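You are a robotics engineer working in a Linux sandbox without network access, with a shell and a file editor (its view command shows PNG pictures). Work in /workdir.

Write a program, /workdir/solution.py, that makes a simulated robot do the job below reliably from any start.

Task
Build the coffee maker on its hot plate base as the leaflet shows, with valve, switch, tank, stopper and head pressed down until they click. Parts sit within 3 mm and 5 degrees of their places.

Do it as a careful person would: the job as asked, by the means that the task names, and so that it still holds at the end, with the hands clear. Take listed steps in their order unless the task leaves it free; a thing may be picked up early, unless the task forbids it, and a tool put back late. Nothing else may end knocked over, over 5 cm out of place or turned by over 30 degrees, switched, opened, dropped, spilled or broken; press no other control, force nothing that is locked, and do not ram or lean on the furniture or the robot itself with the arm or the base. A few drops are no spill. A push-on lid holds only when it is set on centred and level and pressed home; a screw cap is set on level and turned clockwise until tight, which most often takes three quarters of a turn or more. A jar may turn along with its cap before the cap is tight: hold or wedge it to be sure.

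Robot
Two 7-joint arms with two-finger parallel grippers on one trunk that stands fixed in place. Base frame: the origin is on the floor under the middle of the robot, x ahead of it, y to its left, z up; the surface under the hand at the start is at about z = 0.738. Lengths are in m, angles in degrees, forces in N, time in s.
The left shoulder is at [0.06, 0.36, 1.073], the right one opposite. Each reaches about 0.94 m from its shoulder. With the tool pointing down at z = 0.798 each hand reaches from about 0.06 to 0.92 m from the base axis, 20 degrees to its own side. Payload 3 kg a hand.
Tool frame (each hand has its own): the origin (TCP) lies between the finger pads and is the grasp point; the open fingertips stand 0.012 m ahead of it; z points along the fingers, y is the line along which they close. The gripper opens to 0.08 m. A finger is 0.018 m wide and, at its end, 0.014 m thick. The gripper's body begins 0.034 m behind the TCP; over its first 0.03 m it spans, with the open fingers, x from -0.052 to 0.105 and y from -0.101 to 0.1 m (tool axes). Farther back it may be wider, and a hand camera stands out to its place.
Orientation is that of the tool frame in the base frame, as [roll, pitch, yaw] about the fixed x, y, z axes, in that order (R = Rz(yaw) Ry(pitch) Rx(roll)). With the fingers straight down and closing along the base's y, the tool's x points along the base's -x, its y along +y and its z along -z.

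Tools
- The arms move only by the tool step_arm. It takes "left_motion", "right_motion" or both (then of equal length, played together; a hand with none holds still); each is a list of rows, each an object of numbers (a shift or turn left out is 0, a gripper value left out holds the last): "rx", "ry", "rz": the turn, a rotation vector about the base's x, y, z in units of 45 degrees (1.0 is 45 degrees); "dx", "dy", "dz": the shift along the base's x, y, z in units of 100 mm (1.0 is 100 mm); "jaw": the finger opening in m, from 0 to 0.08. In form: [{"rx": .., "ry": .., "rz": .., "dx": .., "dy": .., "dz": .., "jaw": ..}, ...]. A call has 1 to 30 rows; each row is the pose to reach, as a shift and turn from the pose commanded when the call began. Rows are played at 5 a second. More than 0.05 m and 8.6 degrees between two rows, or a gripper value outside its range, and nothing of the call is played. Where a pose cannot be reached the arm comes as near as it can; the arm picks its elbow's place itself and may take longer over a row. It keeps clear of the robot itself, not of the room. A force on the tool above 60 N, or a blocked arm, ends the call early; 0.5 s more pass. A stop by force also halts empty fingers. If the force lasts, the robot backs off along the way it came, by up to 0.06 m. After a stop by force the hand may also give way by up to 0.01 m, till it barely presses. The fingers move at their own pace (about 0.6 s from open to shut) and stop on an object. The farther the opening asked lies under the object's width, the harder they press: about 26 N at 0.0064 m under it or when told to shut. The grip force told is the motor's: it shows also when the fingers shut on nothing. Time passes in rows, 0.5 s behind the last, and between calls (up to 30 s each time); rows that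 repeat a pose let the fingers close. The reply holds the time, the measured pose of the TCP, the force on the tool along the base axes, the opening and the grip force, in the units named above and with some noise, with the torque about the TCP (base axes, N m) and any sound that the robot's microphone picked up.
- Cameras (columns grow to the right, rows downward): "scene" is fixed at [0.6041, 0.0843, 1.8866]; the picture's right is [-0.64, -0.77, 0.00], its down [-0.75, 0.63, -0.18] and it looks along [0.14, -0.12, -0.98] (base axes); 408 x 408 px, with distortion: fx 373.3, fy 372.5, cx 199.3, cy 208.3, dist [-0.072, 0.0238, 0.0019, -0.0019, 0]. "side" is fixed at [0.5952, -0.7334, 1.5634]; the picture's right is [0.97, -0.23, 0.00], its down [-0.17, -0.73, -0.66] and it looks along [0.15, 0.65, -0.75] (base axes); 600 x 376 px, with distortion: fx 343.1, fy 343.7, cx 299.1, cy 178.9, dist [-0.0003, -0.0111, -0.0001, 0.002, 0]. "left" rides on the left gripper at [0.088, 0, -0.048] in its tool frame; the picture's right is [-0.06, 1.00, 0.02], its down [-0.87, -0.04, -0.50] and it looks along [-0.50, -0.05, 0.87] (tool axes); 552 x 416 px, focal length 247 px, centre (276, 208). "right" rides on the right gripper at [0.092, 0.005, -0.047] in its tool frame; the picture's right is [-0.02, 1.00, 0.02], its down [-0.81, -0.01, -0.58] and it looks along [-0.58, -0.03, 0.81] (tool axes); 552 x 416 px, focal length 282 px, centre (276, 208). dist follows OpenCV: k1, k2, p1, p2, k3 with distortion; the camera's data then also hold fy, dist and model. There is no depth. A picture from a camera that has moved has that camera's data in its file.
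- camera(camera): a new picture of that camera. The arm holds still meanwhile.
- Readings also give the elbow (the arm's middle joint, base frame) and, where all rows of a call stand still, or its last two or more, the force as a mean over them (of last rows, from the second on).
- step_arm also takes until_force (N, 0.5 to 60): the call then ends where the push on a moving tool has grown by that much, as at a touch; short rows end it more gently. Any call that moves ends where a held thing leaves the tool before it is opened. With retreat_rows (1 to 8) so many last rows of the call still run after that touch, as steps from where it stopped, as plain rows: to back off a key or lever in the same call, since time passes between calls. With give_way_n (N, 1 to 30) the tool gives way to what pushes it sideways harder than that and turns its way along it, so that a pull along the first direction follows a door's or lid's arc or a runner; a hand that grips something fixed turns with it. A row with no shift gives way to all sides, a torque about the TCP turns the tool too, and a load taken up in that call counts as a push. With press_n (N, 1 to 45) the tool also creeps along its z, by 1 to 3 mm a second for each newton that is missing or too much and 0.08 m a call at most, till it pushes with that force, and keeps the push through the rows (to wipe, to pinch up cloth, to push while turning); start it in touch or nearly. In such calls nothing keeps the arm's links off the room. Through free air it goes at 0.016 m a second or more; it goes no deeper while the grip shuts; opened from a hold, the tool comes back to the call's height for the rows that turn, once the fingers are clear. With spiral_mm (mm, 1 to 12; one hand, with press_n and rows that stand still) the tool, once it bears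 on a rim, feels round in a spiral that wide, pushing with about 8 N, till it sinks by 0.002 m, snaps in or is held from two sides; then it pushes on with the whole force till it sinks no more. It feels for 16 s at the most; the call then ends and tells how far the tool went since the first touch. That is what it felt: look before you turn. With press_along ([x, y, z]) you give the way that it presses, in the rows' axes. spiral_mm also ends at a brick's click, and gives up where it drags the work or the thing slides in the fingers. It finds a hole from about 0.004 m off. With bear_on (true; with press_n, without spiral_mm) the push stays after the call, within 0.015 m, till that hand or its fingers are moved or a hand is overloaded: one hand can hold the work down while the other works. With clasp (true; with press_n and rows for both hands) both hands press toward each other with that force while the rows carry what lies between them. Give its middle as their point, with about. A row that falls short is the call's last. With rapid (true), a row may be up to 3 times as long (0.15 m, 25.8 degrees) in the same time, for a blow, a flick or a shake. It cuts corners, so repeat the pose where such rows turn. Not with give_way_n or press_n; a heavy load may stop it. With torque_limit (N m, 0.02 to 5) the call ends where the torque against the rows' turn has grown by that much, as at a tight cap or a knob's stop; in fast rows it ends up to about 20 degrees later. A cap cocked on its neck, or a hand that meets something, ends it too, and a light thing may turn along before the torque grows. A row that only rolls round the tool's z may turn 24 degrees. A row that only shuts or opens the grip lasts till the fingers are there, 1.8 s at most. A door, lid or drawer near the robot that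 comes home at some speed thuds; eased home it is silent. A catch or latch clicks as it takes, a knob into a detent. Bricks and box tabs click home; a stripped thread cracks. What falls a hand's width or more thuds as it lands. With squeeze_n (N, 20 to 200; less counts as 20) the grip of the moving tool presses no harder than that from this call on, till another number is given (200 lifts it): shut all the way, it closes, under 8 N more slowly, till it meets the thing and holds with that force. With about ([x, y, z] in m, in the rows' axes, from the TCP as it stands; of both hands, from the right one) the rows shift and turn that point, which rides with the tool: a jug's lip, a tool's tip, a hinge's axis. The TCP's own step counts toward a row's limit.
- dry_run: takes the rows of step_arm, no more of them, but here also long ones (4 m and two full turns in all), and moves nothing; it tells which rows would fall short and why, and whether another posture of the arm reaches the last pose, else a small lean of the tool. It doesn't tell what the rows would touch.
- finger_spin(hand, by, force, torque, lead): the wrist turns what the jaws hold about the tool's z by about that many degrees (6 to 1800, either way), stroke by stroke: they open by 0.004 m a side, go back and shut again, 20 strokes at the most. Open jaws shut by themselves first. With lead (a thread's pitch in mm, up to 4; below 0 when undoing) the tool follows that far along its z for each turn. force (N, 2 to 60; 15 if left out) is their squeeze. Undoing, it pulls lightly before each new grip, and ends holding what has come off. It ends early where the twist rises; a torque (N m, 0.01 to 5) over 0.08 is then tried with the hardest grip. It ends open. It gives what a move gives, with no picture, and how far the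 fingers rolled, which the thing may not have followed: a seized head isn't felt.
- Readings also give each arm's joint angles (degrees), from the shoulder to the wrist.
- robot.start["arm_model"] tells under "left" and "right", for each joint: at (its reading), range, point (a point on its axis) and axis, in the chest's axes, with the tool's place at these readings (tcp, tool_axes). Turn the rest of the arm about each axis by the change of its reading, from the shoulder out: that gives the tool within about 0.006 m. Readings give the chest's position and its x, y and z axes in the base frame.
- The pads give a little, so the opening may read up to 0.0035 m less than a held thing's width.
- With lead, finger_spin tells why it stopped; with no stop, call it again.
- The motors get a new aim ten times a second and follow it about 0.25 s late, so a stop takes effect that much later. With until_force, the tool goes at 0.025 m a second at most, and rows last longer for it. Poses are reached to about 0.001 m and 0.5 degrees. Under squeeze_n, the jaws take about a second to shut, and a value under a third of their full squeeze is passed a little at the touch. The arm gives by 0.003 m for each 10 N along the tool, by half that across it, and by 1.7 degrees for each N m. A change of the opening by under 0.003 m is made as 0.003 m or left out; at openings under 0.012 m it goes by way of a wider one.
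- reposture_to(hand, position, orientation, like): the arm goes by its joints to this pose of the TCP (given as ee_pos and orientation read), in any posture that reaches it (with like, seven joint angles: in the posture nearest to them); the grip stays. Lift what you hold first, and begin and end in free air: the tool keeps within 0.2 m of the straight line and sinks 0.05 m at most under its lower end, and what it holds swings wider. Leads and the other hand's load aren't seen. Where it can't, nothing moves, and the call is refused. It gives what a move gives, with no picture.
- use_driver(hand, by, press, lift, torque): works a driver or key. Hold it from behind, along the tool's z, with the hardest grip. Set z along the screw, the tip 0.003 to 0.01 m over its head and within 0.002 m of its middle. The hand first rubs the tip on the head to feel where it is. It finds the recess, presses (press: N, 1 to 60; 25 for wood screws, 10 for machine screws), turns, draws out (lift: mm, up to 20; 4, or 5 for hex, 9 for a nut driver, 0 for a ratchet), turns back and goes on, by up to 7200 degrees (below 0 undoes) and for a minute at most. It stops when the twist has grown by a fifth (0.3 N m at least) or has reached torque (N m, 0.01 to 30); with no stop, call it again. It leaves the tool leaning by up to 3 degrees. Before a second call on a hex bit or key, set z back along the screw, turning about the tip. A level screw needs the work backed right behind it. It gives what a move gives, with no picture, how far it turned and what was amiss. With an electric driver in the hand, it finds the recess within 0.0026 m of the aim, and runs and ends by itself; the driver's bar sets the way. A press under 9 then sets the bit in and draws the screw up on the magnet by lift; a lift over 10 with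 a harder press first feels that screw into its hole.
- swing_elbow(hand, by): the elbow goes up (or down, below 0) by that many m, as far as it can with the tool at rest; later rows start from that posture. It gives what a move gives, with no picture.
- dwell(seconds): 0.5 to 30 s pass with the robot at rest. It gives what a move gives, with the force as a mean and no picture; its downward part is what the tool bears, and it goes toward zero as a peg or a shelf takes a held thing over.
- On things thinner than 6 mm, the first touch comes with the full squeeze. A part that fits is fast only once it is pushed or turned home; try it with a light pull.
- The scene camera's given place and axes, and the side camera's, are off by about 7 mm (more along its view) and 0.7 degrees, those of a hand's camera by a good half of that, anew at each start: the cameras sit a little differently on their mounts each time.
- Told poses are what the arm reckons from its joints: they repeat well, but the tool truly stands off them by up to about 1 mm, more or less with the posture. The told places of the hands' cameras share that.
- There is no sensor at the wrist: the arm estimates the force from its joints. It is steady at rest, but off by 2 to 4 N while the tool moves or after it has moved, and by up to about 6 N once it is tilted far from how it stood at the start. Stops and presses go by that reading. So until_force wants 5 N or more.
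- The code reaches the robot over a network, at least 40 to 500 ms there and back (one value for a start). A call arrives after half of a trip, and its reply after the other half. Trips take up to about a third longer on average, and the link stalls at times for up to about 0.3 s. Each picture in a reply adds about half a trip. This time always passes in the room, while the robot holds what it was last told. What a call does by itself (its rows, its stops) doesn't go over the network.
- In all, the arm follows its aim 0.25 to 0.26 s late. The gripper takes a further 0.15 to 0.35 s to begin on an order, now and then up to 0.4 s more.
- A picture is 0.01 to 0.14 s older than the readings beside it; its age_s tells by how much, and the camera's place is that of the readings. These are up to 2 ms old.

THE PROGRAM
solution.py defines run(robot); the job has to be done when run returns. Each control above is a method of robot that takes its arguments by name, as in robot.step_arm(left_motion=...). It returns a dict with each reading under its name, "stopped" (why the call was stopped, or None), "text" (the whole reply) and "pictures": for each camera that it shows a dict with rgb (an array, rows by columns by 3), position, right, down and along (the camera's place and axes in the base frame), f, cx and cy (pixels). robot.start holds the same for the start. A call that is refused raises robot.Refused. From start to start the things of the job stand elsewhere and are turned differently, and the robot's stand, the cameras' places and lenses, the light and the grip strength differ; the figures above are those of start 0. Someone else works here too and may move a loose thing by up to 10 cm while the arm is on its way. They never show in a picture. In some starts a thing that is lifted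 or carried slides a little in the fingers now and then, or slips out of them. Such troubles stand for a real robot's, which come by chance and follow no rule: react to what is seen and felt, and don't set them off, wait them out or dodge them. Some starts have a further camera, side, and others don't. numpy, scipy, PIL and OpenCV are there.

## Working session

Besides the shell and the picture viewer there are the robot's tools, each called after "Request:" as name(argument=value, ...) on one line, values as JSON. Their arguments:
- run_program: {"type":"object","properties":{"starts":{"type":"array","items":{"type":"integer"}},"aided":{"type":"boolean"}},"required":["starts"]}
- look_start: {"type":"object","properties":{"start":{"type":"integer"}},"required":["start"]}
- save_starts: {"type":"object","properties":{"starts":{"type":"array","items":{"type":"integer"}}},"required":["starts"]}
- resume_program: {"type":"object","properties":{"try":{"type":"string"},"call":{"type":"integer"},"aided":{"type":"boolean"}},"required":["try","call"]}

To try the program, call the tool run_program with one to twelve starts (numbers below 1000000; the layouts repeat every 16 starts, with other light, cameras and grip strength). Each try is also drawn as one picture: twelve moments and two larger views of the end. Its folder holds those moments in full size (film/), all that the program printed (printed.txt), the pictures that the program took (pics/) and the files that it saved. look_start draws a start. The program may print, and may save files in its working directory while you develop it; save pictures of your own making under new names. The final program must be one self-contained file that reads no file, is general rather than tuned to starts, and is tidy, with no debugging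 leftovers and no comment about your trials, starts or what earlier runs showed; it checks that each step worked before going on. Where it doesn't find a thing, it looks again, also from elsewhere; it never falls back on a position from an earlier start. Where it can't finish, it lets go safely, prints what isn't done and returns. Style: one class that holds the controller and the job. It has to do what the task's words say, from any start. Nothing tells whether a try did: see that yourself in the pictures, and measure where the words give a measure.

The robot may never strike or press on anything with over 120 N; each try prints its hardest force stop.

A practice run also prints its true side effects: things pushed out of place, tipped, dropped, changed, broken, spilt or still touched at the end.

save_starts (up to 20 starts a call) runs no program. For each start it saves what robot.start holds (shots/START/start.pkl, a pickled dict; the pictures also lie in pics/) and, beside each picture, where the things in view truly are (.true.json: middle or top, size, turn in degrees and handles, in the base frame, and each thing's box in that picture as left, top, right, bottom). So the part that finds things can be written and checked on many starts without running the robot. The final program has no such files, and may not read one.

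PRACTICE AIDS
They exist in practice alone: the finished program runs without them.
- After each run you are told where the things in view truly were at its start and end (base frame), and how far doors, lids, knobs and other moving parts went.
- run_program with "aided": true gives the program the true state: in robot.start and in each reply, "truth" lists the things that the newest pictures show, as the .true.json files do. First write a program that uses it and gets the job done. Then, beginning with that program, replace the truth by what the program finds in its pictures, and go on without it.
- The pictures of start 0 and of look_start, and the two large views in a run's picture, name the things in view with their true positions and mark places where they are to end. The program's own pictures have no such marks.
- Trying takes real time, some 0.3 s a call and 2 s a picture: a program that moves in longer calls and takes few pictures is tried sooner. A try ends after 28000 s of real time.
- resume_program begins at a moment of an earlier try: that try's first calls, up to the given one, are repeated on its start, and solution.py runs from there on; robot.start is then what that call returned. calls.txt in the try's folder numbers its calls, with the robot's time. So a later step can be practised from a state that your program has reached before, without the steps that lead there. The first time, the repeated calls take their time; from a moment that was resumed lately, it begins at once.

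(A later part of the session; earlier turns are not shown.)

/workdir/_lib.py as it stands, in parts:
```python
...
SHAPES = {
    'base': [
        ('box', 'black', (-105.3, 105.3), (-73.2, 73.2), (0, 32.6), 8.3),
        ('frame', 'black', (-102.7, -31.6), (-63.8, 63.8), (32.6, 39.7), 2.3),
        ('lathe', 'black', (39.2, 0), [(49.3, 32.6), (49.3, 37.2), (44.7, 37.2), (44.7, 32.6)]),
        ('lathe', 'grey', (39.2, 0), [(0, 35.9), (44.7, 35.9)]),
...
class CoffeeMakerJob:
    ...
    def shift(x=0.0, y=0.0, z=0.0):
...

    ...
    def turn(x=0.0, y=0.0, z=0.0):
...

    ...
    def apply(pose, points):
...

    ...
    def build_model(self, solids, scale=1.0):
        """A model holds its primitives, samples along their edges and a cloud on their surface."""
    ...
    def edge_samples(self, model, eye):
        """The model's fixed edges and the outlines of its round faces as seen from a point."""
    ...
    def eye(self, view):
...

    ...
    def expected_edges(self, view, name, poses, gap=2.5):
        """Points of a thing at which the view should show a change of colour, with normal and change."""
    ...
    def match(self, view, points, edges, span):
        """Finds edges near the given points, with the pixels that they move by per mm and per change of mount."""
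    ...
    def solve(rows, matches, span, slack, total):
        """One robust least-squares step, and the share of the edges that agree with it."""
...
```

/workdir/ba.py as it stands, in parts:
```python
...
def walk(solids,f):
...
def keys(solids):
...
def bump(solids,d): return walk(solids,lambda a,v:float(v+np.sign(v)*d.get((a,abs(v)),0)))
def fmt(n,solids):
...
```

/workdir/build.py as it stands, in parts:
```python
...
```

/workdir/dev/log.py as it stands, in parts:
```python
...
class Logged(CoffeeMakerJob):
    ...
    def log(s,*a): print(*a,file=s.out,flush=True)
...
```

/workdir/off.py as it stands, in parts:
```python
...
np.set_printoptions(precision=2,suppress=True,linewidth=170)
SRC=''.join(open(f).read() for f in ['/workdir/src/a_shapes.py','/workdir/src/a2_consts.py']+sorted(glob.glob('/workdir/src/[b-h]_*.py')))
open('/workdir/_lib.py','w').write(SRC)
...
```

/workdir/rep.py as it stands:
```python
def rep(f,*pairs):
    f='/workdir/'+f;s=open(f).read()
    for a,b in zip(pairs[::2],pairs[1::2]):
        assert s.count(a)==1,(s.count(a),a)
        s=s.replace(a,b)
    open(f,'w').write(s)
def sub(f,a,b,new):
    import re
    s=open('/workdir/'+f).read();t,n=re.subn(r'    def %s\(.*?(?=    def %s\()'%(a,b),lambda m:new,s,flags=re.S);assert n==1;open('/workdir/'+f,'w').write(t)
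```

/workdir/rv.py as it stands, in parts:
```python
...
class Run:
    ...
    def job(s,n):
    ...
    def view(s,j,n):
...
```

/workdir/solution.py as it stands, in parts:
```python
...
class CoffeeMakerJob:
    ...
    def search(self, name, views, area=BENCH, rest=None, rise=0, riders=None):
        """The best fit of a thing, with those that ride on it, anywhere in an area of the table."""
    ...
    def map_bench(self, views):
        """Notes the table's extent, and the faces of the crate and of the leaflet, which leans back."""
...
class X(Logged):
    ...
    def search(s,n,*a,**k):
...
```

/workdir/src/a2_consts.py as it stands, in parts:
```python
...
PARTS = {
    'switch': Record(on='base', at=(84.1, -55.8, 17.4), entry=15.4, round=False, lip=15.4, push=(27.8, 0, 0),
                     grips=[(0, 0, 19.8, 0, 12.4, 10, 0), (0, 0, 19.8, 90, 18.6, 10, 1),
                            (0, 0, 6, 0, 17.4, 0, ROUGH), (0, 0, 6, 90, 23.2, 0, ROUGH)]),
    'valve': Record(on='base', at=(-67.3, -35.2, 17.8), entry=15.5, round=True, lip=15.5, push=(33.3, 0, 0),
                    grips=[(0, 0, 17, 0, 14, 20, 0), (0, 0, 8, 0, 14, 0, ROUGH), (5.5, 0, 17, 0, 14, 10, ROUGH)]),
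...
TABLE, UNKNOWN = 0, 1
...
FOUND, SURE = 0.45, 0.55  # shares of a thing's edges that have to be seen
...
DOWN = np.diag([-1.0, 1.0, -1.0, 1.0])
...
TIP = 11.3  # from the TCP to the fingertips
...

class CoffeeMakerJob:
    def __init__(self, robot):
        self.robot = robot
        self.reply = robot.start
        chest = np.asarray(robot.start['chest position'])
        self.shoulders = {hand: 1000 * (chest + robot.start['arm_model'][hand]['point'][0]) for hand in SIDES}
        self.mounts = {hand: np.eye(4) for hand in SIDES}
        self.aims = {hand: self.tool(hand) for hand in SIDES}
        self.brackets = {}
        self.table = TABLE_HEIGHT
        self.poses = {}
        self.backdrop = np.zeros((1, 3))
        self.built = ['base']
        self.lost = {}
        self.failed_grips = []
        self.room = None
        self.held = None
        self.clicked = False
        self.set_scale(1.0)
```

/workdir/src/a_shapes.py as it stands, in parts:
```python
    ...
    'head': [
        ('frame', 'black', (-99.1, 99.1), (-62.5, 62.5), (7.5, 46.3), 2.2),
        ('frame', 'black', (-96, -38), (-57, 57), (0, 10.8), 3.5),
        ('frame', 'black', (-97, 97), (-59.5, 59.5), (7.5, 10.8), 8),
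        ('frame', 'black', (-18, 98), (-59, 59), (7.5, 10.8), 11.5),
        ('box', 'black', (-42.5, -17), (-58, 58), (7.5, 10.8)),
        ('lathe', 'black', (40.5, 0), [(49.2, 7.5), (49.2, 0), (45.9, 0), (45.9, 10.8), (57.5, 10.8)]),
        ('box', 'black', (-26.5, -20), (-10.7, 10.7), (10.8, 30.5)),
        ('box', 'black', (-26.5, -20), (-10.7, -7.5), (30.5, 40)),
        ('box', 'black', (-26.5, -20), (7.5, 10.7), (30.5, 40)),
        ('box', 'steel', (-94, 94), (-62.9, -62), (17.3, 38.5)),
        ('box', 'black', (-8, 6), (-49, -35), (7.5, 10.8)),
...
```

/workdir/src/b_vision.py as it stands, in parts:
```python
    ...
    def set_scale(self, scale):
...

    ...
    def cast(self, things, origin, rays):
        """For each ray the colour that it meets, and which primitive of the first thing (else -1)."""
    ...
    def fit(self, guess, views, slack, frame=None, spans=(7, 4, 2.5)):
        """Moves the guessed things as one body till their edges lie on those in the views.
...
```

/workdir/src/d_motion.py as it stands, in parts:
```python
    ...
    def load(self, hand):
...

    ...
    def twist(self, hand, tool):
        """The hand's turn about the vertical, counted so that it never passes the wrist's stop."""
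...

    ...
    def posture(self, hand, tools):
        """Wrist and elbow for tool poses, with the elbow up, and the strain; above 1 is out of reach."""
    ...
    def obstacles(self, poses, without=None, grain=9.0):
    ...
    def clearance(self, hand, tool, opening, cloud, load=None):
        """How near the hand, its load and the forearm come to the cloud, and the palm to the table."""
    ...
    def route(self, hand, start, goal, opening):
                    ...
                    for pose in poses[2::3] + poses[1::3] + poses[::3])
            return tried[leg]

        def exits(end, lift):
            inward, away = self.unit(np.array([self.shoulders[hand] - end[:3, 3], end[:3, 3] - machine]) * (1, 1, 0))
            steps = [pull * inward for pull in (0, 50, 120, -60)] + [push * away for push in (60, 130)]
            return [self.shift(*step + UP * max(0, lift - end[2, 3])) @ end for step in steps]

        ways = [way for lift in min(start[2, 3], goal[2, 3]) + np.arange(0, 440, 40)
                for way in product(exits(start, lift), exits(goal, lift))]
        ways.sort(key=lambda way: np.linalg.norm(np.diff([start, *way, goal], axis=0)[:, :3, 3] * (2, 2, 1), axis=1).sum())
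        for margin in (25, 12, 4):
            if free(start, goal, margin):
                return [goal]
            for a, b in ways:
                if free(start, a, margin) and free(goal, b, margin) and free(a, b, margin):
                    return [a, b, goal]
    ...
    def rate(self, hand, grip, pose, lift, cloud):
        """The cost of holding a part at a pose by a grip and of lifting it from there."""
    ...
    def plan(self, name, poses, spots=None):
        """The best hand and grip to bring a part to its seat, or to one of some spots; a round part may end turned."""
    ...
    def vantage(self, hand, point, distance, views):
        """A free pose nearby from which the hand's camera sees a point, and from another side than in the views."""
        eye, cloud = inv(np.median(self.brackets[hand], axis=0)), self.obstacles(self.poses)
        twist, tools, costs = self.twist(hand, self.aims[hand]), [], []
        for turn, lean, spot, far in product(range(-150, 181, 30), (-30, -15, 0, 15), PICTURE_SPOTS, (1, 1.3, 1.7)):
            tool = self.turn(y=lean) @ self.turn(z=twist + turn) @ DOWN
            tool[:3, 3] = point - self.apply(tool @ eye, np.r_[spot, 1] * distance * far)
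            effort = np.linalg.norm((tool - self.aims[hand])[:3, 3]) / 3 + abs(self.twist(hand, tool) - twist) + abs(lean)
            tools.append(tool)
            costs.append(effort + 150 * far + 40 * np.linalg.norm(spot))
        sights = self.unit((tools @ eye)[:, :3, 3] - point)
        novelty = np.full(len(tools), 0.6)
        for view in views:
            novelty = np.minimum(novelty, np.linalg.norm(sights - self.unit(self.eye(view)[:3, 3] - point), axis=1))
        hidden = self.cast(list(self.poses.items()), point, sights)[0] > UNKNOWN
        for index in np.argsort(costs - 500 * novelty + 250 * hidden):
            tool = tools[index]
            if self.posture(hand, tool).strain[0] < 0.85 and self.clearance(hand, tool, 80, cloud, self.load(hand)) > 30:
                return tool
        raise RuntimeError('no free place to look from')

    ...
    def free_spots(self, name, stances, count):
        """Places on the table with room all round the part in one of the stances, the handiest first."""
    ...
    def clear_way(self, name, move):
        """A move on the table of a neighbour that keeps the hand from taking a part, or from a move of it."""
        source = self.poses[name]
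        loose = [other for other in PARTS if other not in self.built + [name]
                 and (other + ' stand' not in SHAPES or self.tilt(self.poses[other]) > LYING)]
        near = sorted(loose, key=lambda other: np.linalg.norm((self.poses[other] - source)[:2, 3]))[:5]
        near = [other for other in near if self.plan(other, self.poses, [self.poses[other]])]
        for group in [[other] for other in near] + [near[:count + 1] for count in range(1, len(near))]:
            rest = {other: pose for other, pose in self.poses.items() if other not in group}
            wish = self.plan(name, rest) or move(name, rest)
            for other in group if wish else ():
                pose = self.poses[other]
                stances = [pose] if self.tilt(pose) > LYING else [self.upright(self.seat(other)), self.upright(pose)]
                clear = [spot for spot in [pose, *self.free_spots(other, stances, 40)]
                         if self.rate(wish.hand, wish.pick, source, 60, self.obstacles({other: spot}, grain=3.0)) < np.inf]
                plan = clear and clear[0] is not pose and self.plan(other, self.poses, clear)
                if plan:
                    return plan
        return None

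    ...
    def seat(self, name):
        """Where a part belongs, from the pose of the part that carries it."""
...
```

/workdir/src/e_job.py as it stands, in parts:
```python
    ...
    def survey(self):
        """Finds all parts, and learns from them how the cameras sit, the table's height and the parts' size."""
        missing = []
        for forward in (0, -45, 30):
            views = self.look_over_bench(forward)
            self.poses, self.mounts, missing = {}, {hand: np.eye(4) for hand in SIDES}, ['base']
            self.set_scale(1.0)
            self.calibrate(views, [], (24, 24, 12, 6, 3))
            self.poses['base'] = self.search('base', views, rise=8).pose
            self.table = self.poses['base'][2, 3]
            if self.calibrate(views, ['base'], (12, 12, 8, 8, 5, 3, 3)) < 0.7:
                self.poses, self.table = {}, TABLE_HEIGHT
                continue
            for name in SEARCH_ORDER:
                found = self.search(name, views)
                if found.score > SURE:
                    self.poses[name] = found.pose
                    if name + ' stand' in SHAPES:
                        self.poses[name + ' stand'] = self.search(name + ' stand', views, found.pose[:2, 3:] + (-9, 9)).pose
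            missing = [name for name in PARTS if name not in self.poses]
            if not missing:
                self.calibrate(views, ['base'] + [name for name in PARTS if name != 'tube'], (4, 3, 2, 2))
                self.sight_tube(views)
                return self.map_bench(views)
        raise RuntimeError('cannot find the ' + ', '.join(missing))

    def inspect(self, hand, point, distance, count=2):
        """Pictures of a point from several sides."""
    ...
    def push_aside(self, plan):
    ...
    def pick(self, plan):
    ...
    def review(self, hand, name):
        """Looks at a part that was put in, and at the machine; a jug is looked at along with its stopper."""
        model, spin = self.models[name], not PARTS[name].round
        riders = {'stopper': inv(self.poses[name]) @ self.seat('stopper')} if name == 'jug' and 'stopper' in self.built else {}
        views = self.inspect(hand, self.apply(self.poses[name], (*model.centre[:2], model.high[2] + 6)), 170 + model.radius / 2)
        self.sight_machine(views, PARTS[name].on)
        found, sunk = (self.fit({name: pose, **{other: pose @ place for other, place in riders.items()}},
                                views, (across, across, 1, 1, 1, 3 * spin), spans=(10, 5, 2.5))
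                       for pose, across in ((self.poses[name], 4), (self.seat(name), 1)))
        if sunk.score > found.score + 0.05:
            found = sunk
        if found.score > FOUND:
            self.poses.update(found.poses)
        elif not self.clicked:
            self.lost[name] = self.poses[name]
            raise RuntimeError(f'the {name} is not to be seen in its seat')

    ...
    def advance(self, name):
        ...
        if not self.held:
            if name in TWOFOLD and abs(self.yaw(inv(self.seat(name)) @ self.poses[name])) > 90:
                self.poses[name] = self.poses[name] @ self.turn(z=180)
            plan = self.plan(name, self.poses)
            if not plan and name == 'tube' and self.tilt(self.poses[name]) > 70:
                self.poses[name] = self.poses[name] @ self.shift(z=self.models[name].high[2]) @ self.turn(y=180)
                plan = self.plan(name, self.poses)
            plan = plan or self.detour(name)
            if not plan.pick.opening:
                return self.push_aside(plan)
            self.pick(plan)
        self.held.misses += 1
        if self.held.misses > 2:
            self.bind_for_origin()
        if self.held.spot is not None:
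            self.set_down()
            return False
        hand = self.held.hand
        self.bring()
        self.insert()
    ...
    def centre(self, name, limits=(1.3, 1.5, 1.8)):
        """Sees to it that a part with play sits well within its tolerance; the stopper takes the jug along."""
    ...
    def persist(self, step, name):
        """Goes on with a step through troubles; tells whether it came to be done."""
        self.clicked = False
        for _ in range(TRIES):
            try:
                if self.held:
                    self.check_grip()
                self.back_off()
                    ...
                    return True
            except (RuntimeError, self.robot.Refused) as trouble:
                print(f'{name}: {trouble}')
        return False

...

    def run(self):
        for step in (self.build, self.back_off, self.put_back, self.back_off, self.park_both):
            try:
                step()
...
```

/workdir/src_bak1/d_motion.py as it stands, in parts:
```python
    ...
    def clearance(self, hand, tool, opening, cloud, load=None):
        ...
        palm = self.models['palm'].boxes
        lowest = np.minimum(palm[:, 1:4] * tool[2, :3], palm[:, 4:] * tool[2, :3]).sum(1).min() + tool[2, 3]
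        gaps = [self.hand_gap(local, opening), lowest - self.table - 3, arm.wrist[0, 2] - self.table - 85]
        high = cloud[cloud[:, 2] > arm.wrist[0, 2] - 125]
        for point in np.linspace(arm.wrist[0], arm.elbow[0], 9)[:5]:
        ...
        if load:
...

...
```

View /workdir/pics/m.png

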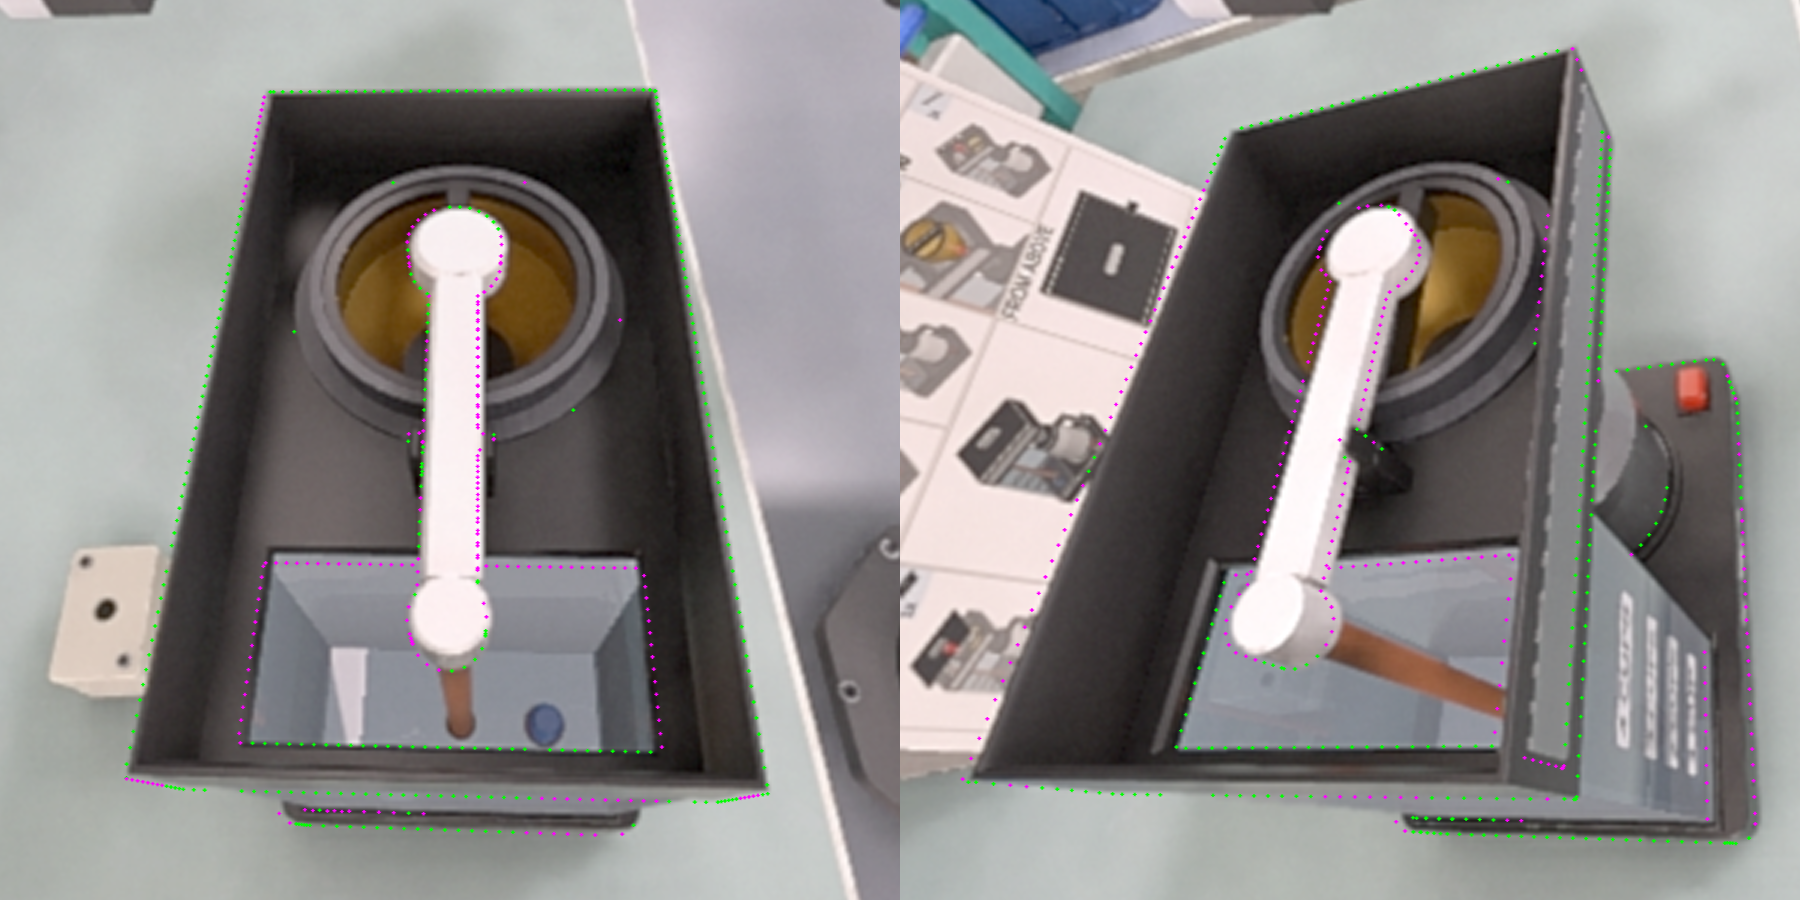

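```bash
cd /workdir && export OMP_NUM_THREADS=1; cat ba2.py
```

```text
# close-range dims fit for one part from pick / in-hand / review views of runs 016,018
from rv import *
from ba import bump,keys,fmt
import copy
name=sys.argv[1]
if os.path.exists(f'/tmp/shape_{name}.py'): SHAPES[name]=eval(open(f'/tmp/shape_{name}.py').read())
S0=copy.deepcopy(SHAPES[name]);K=keys(S0);D=dict.fromkeys(K,0.)
groups=[]
for d in sorted(glob.glob('runs/01[689]*')+glob.glob('runs/02*')):
    L=open(d+'/log.txt').read().split('\n')
    at=[i for i,l in enumerate(L) if f'pick {name} ' in l]
    if not at: continue
    R=Run(os.path.basename(d));n0=int(L[at[0]].split()[1]);cams=sorted(c for c in R.files if c>n0)[:3]
    if len(cams)<3: continue
    j=R.job(cams[1]);jh=R.job(cams[2]-1)
    if not jh.held or jh.held.name!=name or name not in j.poses: continue
    G=[(j,R.view(j,c),'table') for c in cams[:2]]
    if np.abs(R.job(34).poses.get(name,np.eye(4))-j.poses[name]).max()<3:
        js=R.job(33);G+=[(js,R.view(js,c),'far') for c in sorted(R.files)[:12]]
    G.append((jh,R.view(jh,cams[2]),'hand'))
    groups.append(Record(d=d[5:],G=G,table=j.poses[name].copy(),hand=G[-1][1].tool@jh.held.pose,t=np.zeros(4),h=np.zeros(6),z=np.zeros(len(G))))
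FIX=eval(os.environ.get('FIX','[]'))
for it,span in enumerate([8,8,6,6,4,4,3,3,3,2,2,2]):
    idx={}
    def I(*k): return idx.setdefault(k,len(idx))
    NP=1200;H=np.zeros((NP,NP));g=np.zeros(NP);sc={'table':[],'far':[],'hand':[]}
    def prior(i,val,sig): H[i,i]+=sig**-2;g[i]-=val/sig**2
    for q in groups:
        j=q.G[0][0];PM=[j.build_model(bump(S0,{**D,k:D[k]+1e-5}),j.scale) for k in K];M=j.build_model(bump(S0,D),j.scale)
        for vi,(j,v,kind) in enumerate(q.G):
            j.models[name]=M
            P=q.hand@j.shift(q.t[0],0,q.t[2])@j.shift(*q.h[:3])@j.turn(*q.h[3:]) if kind=='hand' else q.table@j.shift(*q.t[:3])@j.turn(z=q.t[3])@j.shift(z=q.z[vi])
            e=j.expected_edges(v,name,{**j.poses,name:P})
            if len(e.points)<5: continue
            m=j.match(v,e.points,e,span);sc[kind]+=list(m.distinct*(abs(m.offset)<m.blur))
            w=m.weight/(1+(m.offset/np.maximum(span/2,m.blur))**2)**2*(.3 if kind=="far" else 10)
            Pi=np.linalg.inv(P);lp=j.apply(Pi,e.points);pl=m.pull@P[:3,:3];cr=np.radians(np.cross(lp,pl));eye=j.apply(Pi,j.eye(v)[:3,3])
            s0=j.edge_samples(M,eye);cols=[]
            for pm in PM:
                s1=j.edge_samples(pm,eye);cols.append((np.clip((s1-s0)[e.ids,:3]/1e-5,-1.5,1.5)*pl).sum(1)[:,None] if len(s1)==len(s0) else 0*pl[:,:1])
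            ii=[I('d',k) for k in K]
            if kind=='hand': cols+=[pl[:,[0,2]],pl,cr];ii+=[I(q.d,'t',0),I(q.d,'t',2)]+[I(q.d,'h',a) for a in range(6)]
            else: cols+=[pl,cr[:,2:],pl[:,2:]];ii+=[I(q.d,'t',a) for a in range(4)]+[I(q.d,'z',vi)]
            A=np.hstack(cols);H[np.ix_(ii,ii)]+=A.T*w@A;g[ii]+=A.T*w@m.offset
        for a,s in enumerate((3,3,.08,2)): prior(I(q.d,'t',a),q.t[a],s)
        for a,s in enumerate((.15,.2,.2,.2,.4,.2)): prior(I(q.d,'h',a),q.h[a],s)
        for vi in range(len(q.G)): prior(I(q.d,'z',vi),q.z[vi],.15 if vi<2 else .5)
    for k in K: prior(I('d',k),D[k],.001 if k in FIX or it<1 else .4)
    n=len(idx);x=np.linalg.solve(H[:n,:n]+np.diag([40.*(k[0]=='d') for k in idx]),g[:n]);C=np.linalg.inv(H[:n,:n])
    for k,i in idx.items():
        if k[0]=='d': D[k[1]]+=x[i]
        else: getattr(next(q for q in groups if q.d==k[0]),k[1])[k[2]]+=x[i]
    print(it,{k:round(np.mean(v),2) for k,v in sc.items()})
print({k:(round(D[k],2),round(C[I('d',k),I('d',k)]**.5,2)) for k in K})
for q in groups: print(q.d,q.t,q.h)
print(fmt(name,bump(S0,D)))
ims=[]
for q in groups[-8:]:
    j,v,_=q.G[-1];j.models[name]=j.build_model(bump(S0,D),j.scale)
    ims.append(overlay(j,v,[name],{name:q.hand@j.shift(q.t[0],0,q.t[2])@j.shift(*q.h[:3])@j.turn(*q.h[3:])},crop=name,size=380))
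sheet(ims,4)
```

```bash
cd /workdir && export OMP_NUM_THREADS=1; cat > ba3.py <<'E'
# dims fit of the head from the views taken once it is built in
from rv import *
from ba import bump,keys,fmt
import copy
name='head'
if os.path.exists(f'/tmp/shape_{name}.py'): SHAPES[name]=eval(open(f'/tmp/shape_{name}.py').read())
S0=copy.deepcopy(SHAPES[name]);K=keys(S0);D=dict.fromkeys(K,0.)
G=[]
for d in sorted(glob.glob('runs/036*')+glob.glob('runs/028*')):
    L=open(d+'/log.txt').read().split('\n');R=Run(os.path.basename(d))
    for w in ('head','arm'):
        at=[l for l in L if f'review {w} ' in l and l.startswith('>')]
        if not at: continue
        n=int(at[0].split()[1]);j=R.job(n)
        if 'head' not in j.poses: continue
        for c in [c for c in sorted(R.files) if c<=n][-2:]: G.append(Record(j=j,v=R.view(j,c),P=j.poses[name].copy(),t=np.zeros(6)))
print(len(G))
for it,span in enumerate([6,5,4,4,3,3,2,2]):
    n=len(K)+6*len(G);H=np.zeros((n,n));g=np.zeros(n);sc=[];last=None
    for gi,q in enumerate(G):
        j,v=q.j,q.v
        if j.scale!=last: PM=[j.build_model(bump(S0,{**D,k:D[k]+1e-5}),j.scale) for k in K];M=j.build_model(bump(S0,D),j.scale);last=j.scale
        j.models[name]=M;P=q.P@j.shift(*q.t[:3])@j.turn(*q.t[3:])
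        e=j.expected_edges(v,name,{**j.poses,name:P})
        m=j.match(v,e.points,e,span);sc+=list(m.distinct*(abs(m.offset)<m.blur))
        w=m.weight/(1+(m.offset/np.maximum(span/2,m.blur))**2)**2*10
        Pi=np.linalg.inv(P);lp=j.apply(Pi,e.points);pl=m.pull@P[:3,:3];cr=np.radians(np.cross(lp,pl));eye=j.apply(Pi,j.eye(v)[:3,3])
        s0=j.edge_samples(M,eye);cols=[]
        for pm in PM:
            s1=j.edge_samples(pm,eye);cols.append((np.clip((s1-s0)[e.ids,:3]/1e-5,-1.5,1.5)*pl).sum(1)[:,None] if len(s1)==len(s0) else 0*pl[:,:1])
        own=list(range(len(K)+6*gi,len(K)+6*gi+6));ii=list(range(len(K)))+own
        A=np.hstack(cols+[pl,cr]);H[np.ix_(ii,ii)]+=A.T*w@A;g[ii]+=A.T*w@m.offset
        for i,val,s in zip(own,q.t,(2,2,.5,.2,.2,1)): H[i,i]+=s**-2;g[i]-=val/s**2
    for i,k in enumerate(K): s=.001 if it<1 else .5;H[i,i]+=s**-2;g[i]-=D[k]/s**2
    x=np.linalg.solve(H+np.diag([20.*(i<len(K)) for i in range(n)]),g)
    for i,k in enumerate(K): D[k]+=x[i]
    for gi,q in enumerate(G): q.t+=x[len(K)+6*gi:len(K)+6*gi+6]
    print(it,round(np.mean(sc),3),np.mean([q.t for q in G],0),np.std([q.t for q in G],0))
print(fmt(name,bump(S0,D)))
E
ls /tmp/shape_* 2>/dev/null; rm -f /tmp/shape_head.py; time python3 ba3.py
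```

```text
/tmp/shape_arm.py
52
0 0.644 [-0.01  0.21 -0.11  0.03 -0.05 -0.05] [0.24 0.33 0.43 0.13 0.12 0.17]
1 0.8 [-0.    0.26 -0.02  0.05 -0.04 -0.04] [0.31 0.4  0.45 0.16 0.11 0.18]
2 0.831 [-0.03  0.15  0.05  0.04 -0.02 -0.03] [0.24 0.36 0.43 0.13 0.1  0.19]
3 0.897 [-0.04  0.11  0.05  0.04 -0.02 -0.03] [0.24 0.34 0.43 0.12 0.1  0.19]
4 0.908 [-0.05  0.12  0.01  0.03 -0.01 -0.02] [0.29 0.35 0.42 0.11 0.09 0.19]
5 0.908 [-0.06  0.11  0.01  0.03 -0.02 -0.02] [0.32 0.34 0.41 0.11 0.09 0.19]
6 0.91 [-0.07  0.1   0.02  0.03 -0.02 -0.02] [0.34 0.34 0.4  0.1  0.07 0.18]
7 0.913 [-0.07  0.1   0.01  0.03 -0.02 -0.02] [0.35 0.34 0.39 0.1  0.07 0.18]
    'head': [
        ('frame', 'black', (-99.3, 99.3), (-62.6, 62.6), (8.2, 46), 2.2),
        ('frame', 'black', (-95.2, -37.1), (-57.2, 57.2), (0, 11), 3),
        ('frame', 'black', (-99.4, 99.4), (-58.9, 58.9), (8.2, 11), 9.8),
        ('frame', 'black', (-17.6, 98), (-59.3, 59.3), (8.2, 11), 11.8),
        ('box', 'black', (-42.5, -17), (-58, 58), (8.2, 11)),
        ('lathe', 'black', (40.6, 0), [(49.2, 8.2), (49.2, 0), (46.2, 0), (46.2, 11), (57.5, 11)]),
        ('box', 'black', (-26.7, -20.2), (-11, 11), (11, 30.6)),
        ('box', 'black', (-26.7, -20.2), (-11, -7.3), (30.6, 39.9)),
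        ('box', 'black', (-26.7, -20.2), (7.3, 11), (30.6, 39.9)),
        ('box', 'steel', (-93.1, 93.1), (-62.7, -62), (17.9, 37.7)),
        ('box', 'black', (-8, 6.1), (-49.1, -35), (8.2, 11)),
        ('box', 'black', (-8, 6.1), (35, 49.1), (8.2, 11)),
        ('box', 'black', (76, 90), (-49.1, -35), (8.2, 11)),
        ('box', 'black', (76, 90), (35, 49.1), (8.2, 11)),
    ],

real	1m9.416s
user	1m8.693s
sys	0m0.493s
```

```bash
cd /workdir && export OMP_NUM_THREADS=1; python3 - <<'E'
from rep import *
rep('src/a_shapes.py',
"""        ('frame', 'black', (-99.1, 99.1), (-62.5, 62.5), (7.5, 46.3), 2.2),
        ('frame', 'black', (-96, -38), (-57, 57), (0, 10.8), 3.5),
        ('frame', 'black', (-97, 97), (-59.5, 59.5), (7.5, 10.8), 8),
        ('frame', 'black', (-18, 98), (-59, 59), (7.5, 10.8), 11.5),
        ('box', 'black', (-42.5, -17), (-58, 58), (7.5, 10.8)),
        ('lathe', 'black', (40.5, 0), [(49.2, 7.5), (49.2, 0), (45.9, 0), (45.9, 10.8), (57.5, 10.8)]),
        ('box', 'black', (-26.5, -20), (-10.7, 10.7), (10.8, 30.5)),
""",
"""        ('frame', 'black', (-99.2, 99.2), (-62.5, 62.5), (8, 46.2), 2.2),
        ('frame', 'black', (-95.2, -37.1), (-57.2, 57.2), (0, 11), 3),
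        ('frame', 'black', (-99, 99), (-58.5, 58.5), (8, 11), 9.4),
        ('frame', 'black', (-98, 98), (-61, 61), (8, 11), 3),
        ('frame', 'black', (-18, 98), (-59, 59), (8, 11), 11.5),
        ('box', 'black', (-42.5, -17), (-58, 58), (8, 11)),
        ('lathe', 'black', (40.5, 0), [(49.2, 8), (49.2, 0), (46.1, 0), (46.1, 11), (57.5, 11)]),
        ('box', 'black', (-26.5, -20), (-10.7, 10.7), (11, 30.5)),
""",
"('box', 'steel', (-94, 94), (-62.9, -62), (17.3, 38.5))","('box', 'steel', (-93.1, 93.1), (-62.8, -62), (17.9, 37.7))")
s=open('src/a_shapes.py').read().replace('(7.5, 10.8)','(8, 11)');open('src/a_shapes.py','w').write(s)
E
python3 t29.py arm 036 028 020 | tail -14; python3 t29.py mesh 036 028 | tail -3
```

```text
028_start127 | 355 | 0.96 dz-0.0 e[-0.4 -0.1] | 0.97 dz-0.6 e[-0.5 -0.1] | 0.97 dz-0.6 e[-0.5 -0.1]
036_start144 | 354 | 0.95 dz-0.0 e[-0.3 0.7] | 0.94 dz-0.2 e[-0.4 0.7] | 0.94 dz-0.2 e[-0.4 0.7]
036_start145 | 389 | 0.94 dz-0.0 e[-0.8 -0.3] | 0.95 dz-0.2 e[-0.7 -0.3] | 0.95 dz-0.2 e[-0.6 -0.2]
036_start146 | 488 | 0.94 dz0.0 e[-0.3 0.8] | 0.94 dz0.5 e[-0.3 0.7] | 0.94 dz0.5 e[-0.2 0.7]
036_start147 | 392 | 0.94 dz-0.0 e[-0.6 1.2] | 0.95 dz-0.4 e[-0.7 1.2] | 0.95 dz-0.4 e[-0.7 1.2]
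036_start148 | 408 | 0.96 dz0.0 e[0.1 0.0] | 0.95 dz0.1 e[0.1 0.0] | 0.95 dz0.1 e[0.2 0.1]
036_start150 | 348 | 0.93 dz-0.0 e[0.0 -0.0] | 0.93 dz-0.3 e[-0.1 0.1] | 0.93 dz-0.3 e[0.1 -0.0]
036_start152 | 380 | 0.92 dz-0.0 e[-0.7 0.5] | 0.92 dz-0.4 e[-0.6 0.6] | 0.92 dz-0.4 e[-0.5 0.6]
036_start152 | 399 | 0.90 dz-0.0 e[-0.2 -0.2] | 0.89 dz-0.3 e[-0.2 -0.2] | 0.89 dz-0.3 e[-0.0 -0.1]
036_start154 | 349 | 0.97 dz-0.0 e[0.8 0.3] | 0.97 dz-0.5 e[0.7 0.4] | 0.97 dz-0.5 e[0.8 0.4]
036_start154 | 370 | 0.88 dz0.0 e[0.2 1.0] | 0.88 dz0.3 e[0.2 1.0] | 0.88 dz0.3 e[0.3 1.0]
(0, 1) [-0.18  0.26] [0.44 0.54]
(2, 1) [-0.2   0.27] [0.41 0.52]
(2, 2) [-0.14  0.29] [0.42 0.53]
(0, 1) [ 0.25 -0.13] [0.73 0.75]
(2, 1) [ 0.23 -0.13] [0.74 0.75]
(2, 2) [ 0.29 -0.14] [0.77 0.78]
```

```bash
cd /workdir; python3 build.py; python3 -m pyflakes solution.py 2>&1 | head; awk 'length>120{print FILENAME":"FNR": "length": "$0}' src/a_shapes.py src/a2_consts.py src/[b-e]_*.py; python3 - <<'E'
import ast,re
s=open('solution.py').read();t=ast.parse(s)
names=[x.id for n in t.body if isinstance(n,ast.Assign) for x in ast.walk(n.targets[0]) if isinstance(x,ast.Name)]
names+=[f.name for n in t.body if isinstance(n,ast.ClassDef) for f in n.body if isinstance(f,ast.FunctionDef)]
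print('unused',[n for n in names if len(re.findall(r'\b'+n+r'\b',s))<2])
for c in t.body:
  if isinstance(c,ast.ClassDef):
    for f in c.body:
      if isinstance(f,ast.FunctionDef):
        st={x.id for x in ast.walk(f) if isinstance(x,ast.Name) and isinstance(x.ctx,ast.Store)}|{a.arg for a in f.args.args};ld={x.id for x in ast.walk(f) if isinstance(x,ast.Name) and isinstance(x.ctx,ast.Load)}
        if st-ld-{'_'}: print(f.name,st-ld-{'_'})
E
```

```text
1732 lines
python3.13: No module named pyflakes
src/a2_consts.py:16: 140:                    grips=[(0, 0, 165, 0, 9.6, 60, 0), (0, 0, 120, 0, 9.6, 0, 0)] + [(0, 0, z, 0, 9.6, 0, ROUGH) for z in (4, 35, 80, 197)]),
src/b_vision.py:292: 122:                     spin, sway = (np.radians(np.cross(edges.points - at, match.pull)) for at in (pivot, view.tool[:3, 3]))
src/b_vision.py:311: 121:         return Record(points=np.array(points), normals=np.array(normals), change=np.tile([-100, 0, 0], (len(points), 1)))
src/d_motion.py:163: 127:         x, y, z = (np.maximum(boxes[:, [axis]] - points[:, axis], points[:, axis] - boxes[:, [axis + 3]]) for axis in range(3))
src/d_motion.py:210: 123:         ways.sort(key=lambda way: np.linalg.norm(np.diff([start, *way, goal], axis=0)[:, :3, 3] * (2, 2, 1), axis=1).sum())
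src/d_motion.py:225: 123:         return np.minimum(palm[:, 1:4] * tool[2, :3], palm[:, 4:] * tool[2, :3]).sum(1).min() + tool[2, 3] - self.table - 2
src/d_motion.py:305: 122:             effort = np.linalg.norm((tool - self.aims[hand])[:3, 3]) / 3 + abs(self.twist(hand, tool) - twist) + abs(lean)
src/d_motion.py:315: 121:             if self.posture(hand, tool).strain[0] < 0.85 and self.clearance(hand, tool, 80, cloud, self.load(hand)) > 30:
src/d_motion.py:326: 124:             if self.posture(hand, tool).strain[0] < 0.9 and self.clearance(hand, tool, view.opening, cloud, self.held) > 20:
src/d_motion.py:437: 123:                          if self.rate(wish.hand, wish.pick, source, 60, self.obstacles({other: spot}, grain=3.0)) < np.inf]
src/e_job.py:37: 124:                         self.poses[name + ' stand'] = self.search(name + ' stand', views, found.pose[:2, 3:] + (-9, 9)).pose
src/e_job.py:81: 125:             found = self.fit({name: self.poses[name] for name in marks if name in self.built}, views, (1.5, 1.5, 0, 0, 0, 1))
src/e_job.py:368: 125:         pushes = [(hand, Record(pose=self.turn(z=a) @ self.shift(z=height * self.scale + TIP + 3) @ self.turn(y=lean) @ DOWN,
src/e_job.py:388: 127:         riders = {'stopper': inv(self.poses[name]) @ self.seat('stopper')} if name == 'jug' and 'stopper' in self.built else {}
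src/e_job.py:389: 128:         views = self.inspect(hand, self.apply(self.poses[name], (*model.centre[:2], model.high[2] + 6)), 170 + model.radius / 2)
unused ['__init__']
sweep {'level'}
candidates {'score'}
```

```bash
cd /workdir && python3 - <<'E'
from rep import *
rep('src/a2_consts.py',
"(0, 0, 120, 0, 9.6, 0, 0)] + [(0, 0, z,","(0, 0, 120, 0, 9.6, 0, 0)]\n                   + [(0, 0, z,",
"class CoffeeMakerJob:\n",'class CoffeeMakerJob:\n    """Finds the parts, plans and makes the moves, and checks each step of the leaflet."""\n\n',
"        self.set_scale(1.0)\n","        self.set_scale(1.0)\n")
rep('src/b_vision.py',
"""                    spin, sway = (np.radians(np.cross(edges.points - at, match.pull)) for at in (pivot, view.tool[:3, 3]))
""","""                    spin = np.radians(np.cross(edges.points - pivot, match.pull))
                    sway = np.radians(np.cross(edges.points - view.tool[:3, 3], match.pull))
""",
"""        return Record(points=np.array(points), normals=np.array(normals), change=np.tile([-100, 0, 0], (len(points), 1)))
""","""        darker = np.tile([-100, 0, 0], (len(points), 1))
        return Record(points=np.array(points), normals=np.array(normals), change=darker)
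""")
rep('src/d_motion.py',
"points[:, axis] - boxes[:, [axis + 3]]) for axis in range(3))","points[:, axis] - boxes[:, [axis + 3]])\n                   for axis in range(3))",
"""        ways = [way for lift""","""        def effort(way):
            return np.linalg.norm(np.diff([start, *way, goal], axis=0)[:, :3, 3] * (2, 2, 1), axis=1).sum()

        ways = [way for lift""",
"ways.sort(key=lambda way: np.linalg.norm(np.diff([start, *way, goal], axis=0)[:, :3, 3] * (2, 2, 1), axis=1).sum())","ways.sort(key=effort)",
"""        return np.minimum(palm[:, 1:4] * tool[2, :3], palm[:, 4:] * tool[2, :3]).sum(1).min() + tool[2, 3] - self.table - 2
""","""        lowest = np.minimum(palm[:, 1:4] * tool[2, :3], palm[:, 4:] * tool[2, :3]).sum(1).min()
        return tool[2, 3] + lowest - self.table - 2
""",
"""            effort = np.linalg.norm((tool - self.aims[hand])[:3, 3]) / 3 + abs(self.twist(hand, tool) - twist) + abs(lean)
            tools.append(tool)
            costs.append(effort + 150""","""            effort = np.linalg.norm((tool - self.aims[hand])[:3, 3]) / 3 + abs(self.twist(hand, tool) - twist)
            tools.append(tool)
            costs.append(effort + abs(lean) + 150""",
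"""        hidden = self.cast(list(self.poses.items()), point, sights)[0] > UNKNOWN
        for index in np.argsort(costs - 500 * novelty + 250 * hidden):
            tool = tools[index]
            if self.posture(hand, tool).strain[0] < 0.85 and self.clearance(hand, tool, 80, cloud, self.load(hand)) > 30:
""","""        hidden, load = self.cast(list(self.poses.items()), point, sights)[0] > UNKNOWN, self.load(hand)
        for index in np.argsort(costs - 500 * novelty + 250 * hidden):
            tool = tools[index]
            if self.posture(hand, tool).strain[0] < 0.85 and self.clearance(hand, tool, 80, cloud, load) > 30:
""",
"""            if self.posture(hand, tool).strain[0] < 0.9 and self.clearance(hand, tool, view.opening, cloud, self.held) > 20:
""","""            in_reach = self.posture(hand, tool).strain[0] < 0.9
            if in_reach and self.clearance(hand, tool, view.opening, cloud, self.held) > 20:
""",
"""                clear = [spot for spot in [pose, *self.free_spots(other, stances, 40)]
                         if self.rate(wish.hand, wish.pick, source, 60, self.obstacles({other: spot}, grain=3.0)) < np.inf]
""","""                clear = [spot for spot in [pose, *self.free_spots(other, stances, 40)] if np.isfinite(
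                    self.rate(wish.hand, wish.pick, source, 60, self.obstacles({other: spot}, grain=3.0)))]
""")
rep('src/e_job.py',
"""                found = self.search(name, views)
                if found.score > SURE:
                    self.poses[name] = found.pose
                    if name + ' stand' in SHAPES:
                        self.poses[name + ' stand'] = self.search(name + ' stand', views, found.pose[:2, 3:] + (-9, 9)).pose
""","""                found, stand = self.search(name, views), name + ' stand'
                if found.score > SURE:
                    self.poses[name] = found.pose
                    if stand in SHAPES:
                        self.poses[stand] = self.search(stand, views, found.pose[:2, 3:] + (-9, 9)).pose
""",
"""            found = self.fit({name: self.poses[name] for name in marks if name in self.built}, views, (1.5, 1.5, 0, 0, 0, 1))
""","""            guess = {name: self.poses[name] for name in marks if name in self.built}
            found = self.fit(guess, views, (1.5, 1.5, 0, 0, 0, 1))
""",
"""        pushes = [(hand, Record(pose=self.turn(z=a) @ self.shift(z=height * self.scale + TIP + 3) @ self.turn(y=lean) @ DOWN,
""","""        top = self.shift(z=height * self.scale + TIP + 3)
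        pushes = [(hand, Record(pose=top @ self.turn(z=a) @ self.turn(y=lean) @ DOWN,
""",
"""        model, spin = self.models[name], not PARTS[name].round
        riders = {'stopper': inv(self.poses[name]) @ self.seat('stopper')} if name == 'jug' and 'stopper' in self.built else {}
        views = self.inspect(hand, self.apply(self.poses[name], (*model.centre[:2], model.high[2] + 6)), 170 + model.radius / 2)
""","""        model, spin, riders = self.models[name], not PARTS[name].round, {}
        if name == 'jug' and 'stopper' in self.built:
            riders['stopper'] = inv(self.poses[name]) @ self.seat('stopper')
        top = self.apply(self.poses[name], (*model.centre[:2], model.high[2] + 6))
        views = self.inspect(hand, top, 170 + model.radius / 2)
""",
"""            except (RuntimeError, self.robot.Refused) as trouble:
                print('Stopped:', trouble)""","""            except Exception as trouble:
                print('Stopped:', trouble)""",
"""    def run(self):
""","""    def run(self):
        \"\"\"Builds as far as it can; whatever stops it, the hands are then emptied and taken clear.\"\"\"
""",
"""            if not plan.pick.opening:
                return self.push_aside(plan)
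""","""            if not plan.pick.opening:
                self.push_aside(plan)
                return False
""",
"""                return self.map_bench(views)
""","""                self.map_bench(views)
                return
""")
E
python3 build.py; awk 'length>120' solution.py; grep -n -B2 "# -------" solution.py; tail -8 solution.py; cp -r src src_bak5
```

```text
1750 lines
240-        self.set_scale(1.0)
241-
242:    # ------------------------------------------------------------------ geometry
--
274-        return vectors / (np.linalg.norm(vectors, axis=-1, keepdims=True) + 1e-12)
275-
276:    # ------------------------------------------------------------------ models
--
405-        return np.vstack(samples)
406-
407:    # ------------------------------------------------------------------ pictures
--
584-        return score
585-
586:    # ------------------------------------------------------------------ searching
--
748-        self.room = ConvexHull(np.vstack(used + [CELL * np.argwhere(bare.T) + np.min(BENCH, axis=1)])).equations
749-
750:    # ------------------------------------------------------------------ the robot
--
868-            raise RuntimeError(self.reply['stopped'])
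869-
870:    # ------------------------------------------------------------------ planning
--
1218-
1219-
1220:    # ------------------------------------------------------------------ keeping track of things
--
1351-        return found
1352-
1353:    # ------------------------------------------------------------------ handling a part
--
1628-        return np.linalg.norm(off[:2, 3]) < across and abs(off[2, 3]) < height and turn < angle
1629-
1630:    # ------------------------------------------------------------------ the job
            except Exception as trouble:
                print('Stopped:', trouble)
        left = [name for name in PARTS if name not in self.built]
        print('Not done: ' + ', '.join(left) if left else 'The coffee maker is built.')


def run(robot):
    CoffeeMakerJob(robot).run()
```

```bash
cd /workdir && sed -i '1{/^$/d}' src/e_job.py && python3 build.py && sed -n 1216,1221p solution.py; md5sum solution.py
```

```text
1749 lines
            pose[:3, :3] = self.poses[PARTS[part.on].on][:3, :3]
        return pose

    # ------------------------------------------------------------------ keeping track of things

    def look_from(self, hand, tool):
7e2e27a7ad101688a99eff6b2e79d994  solution.py
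```

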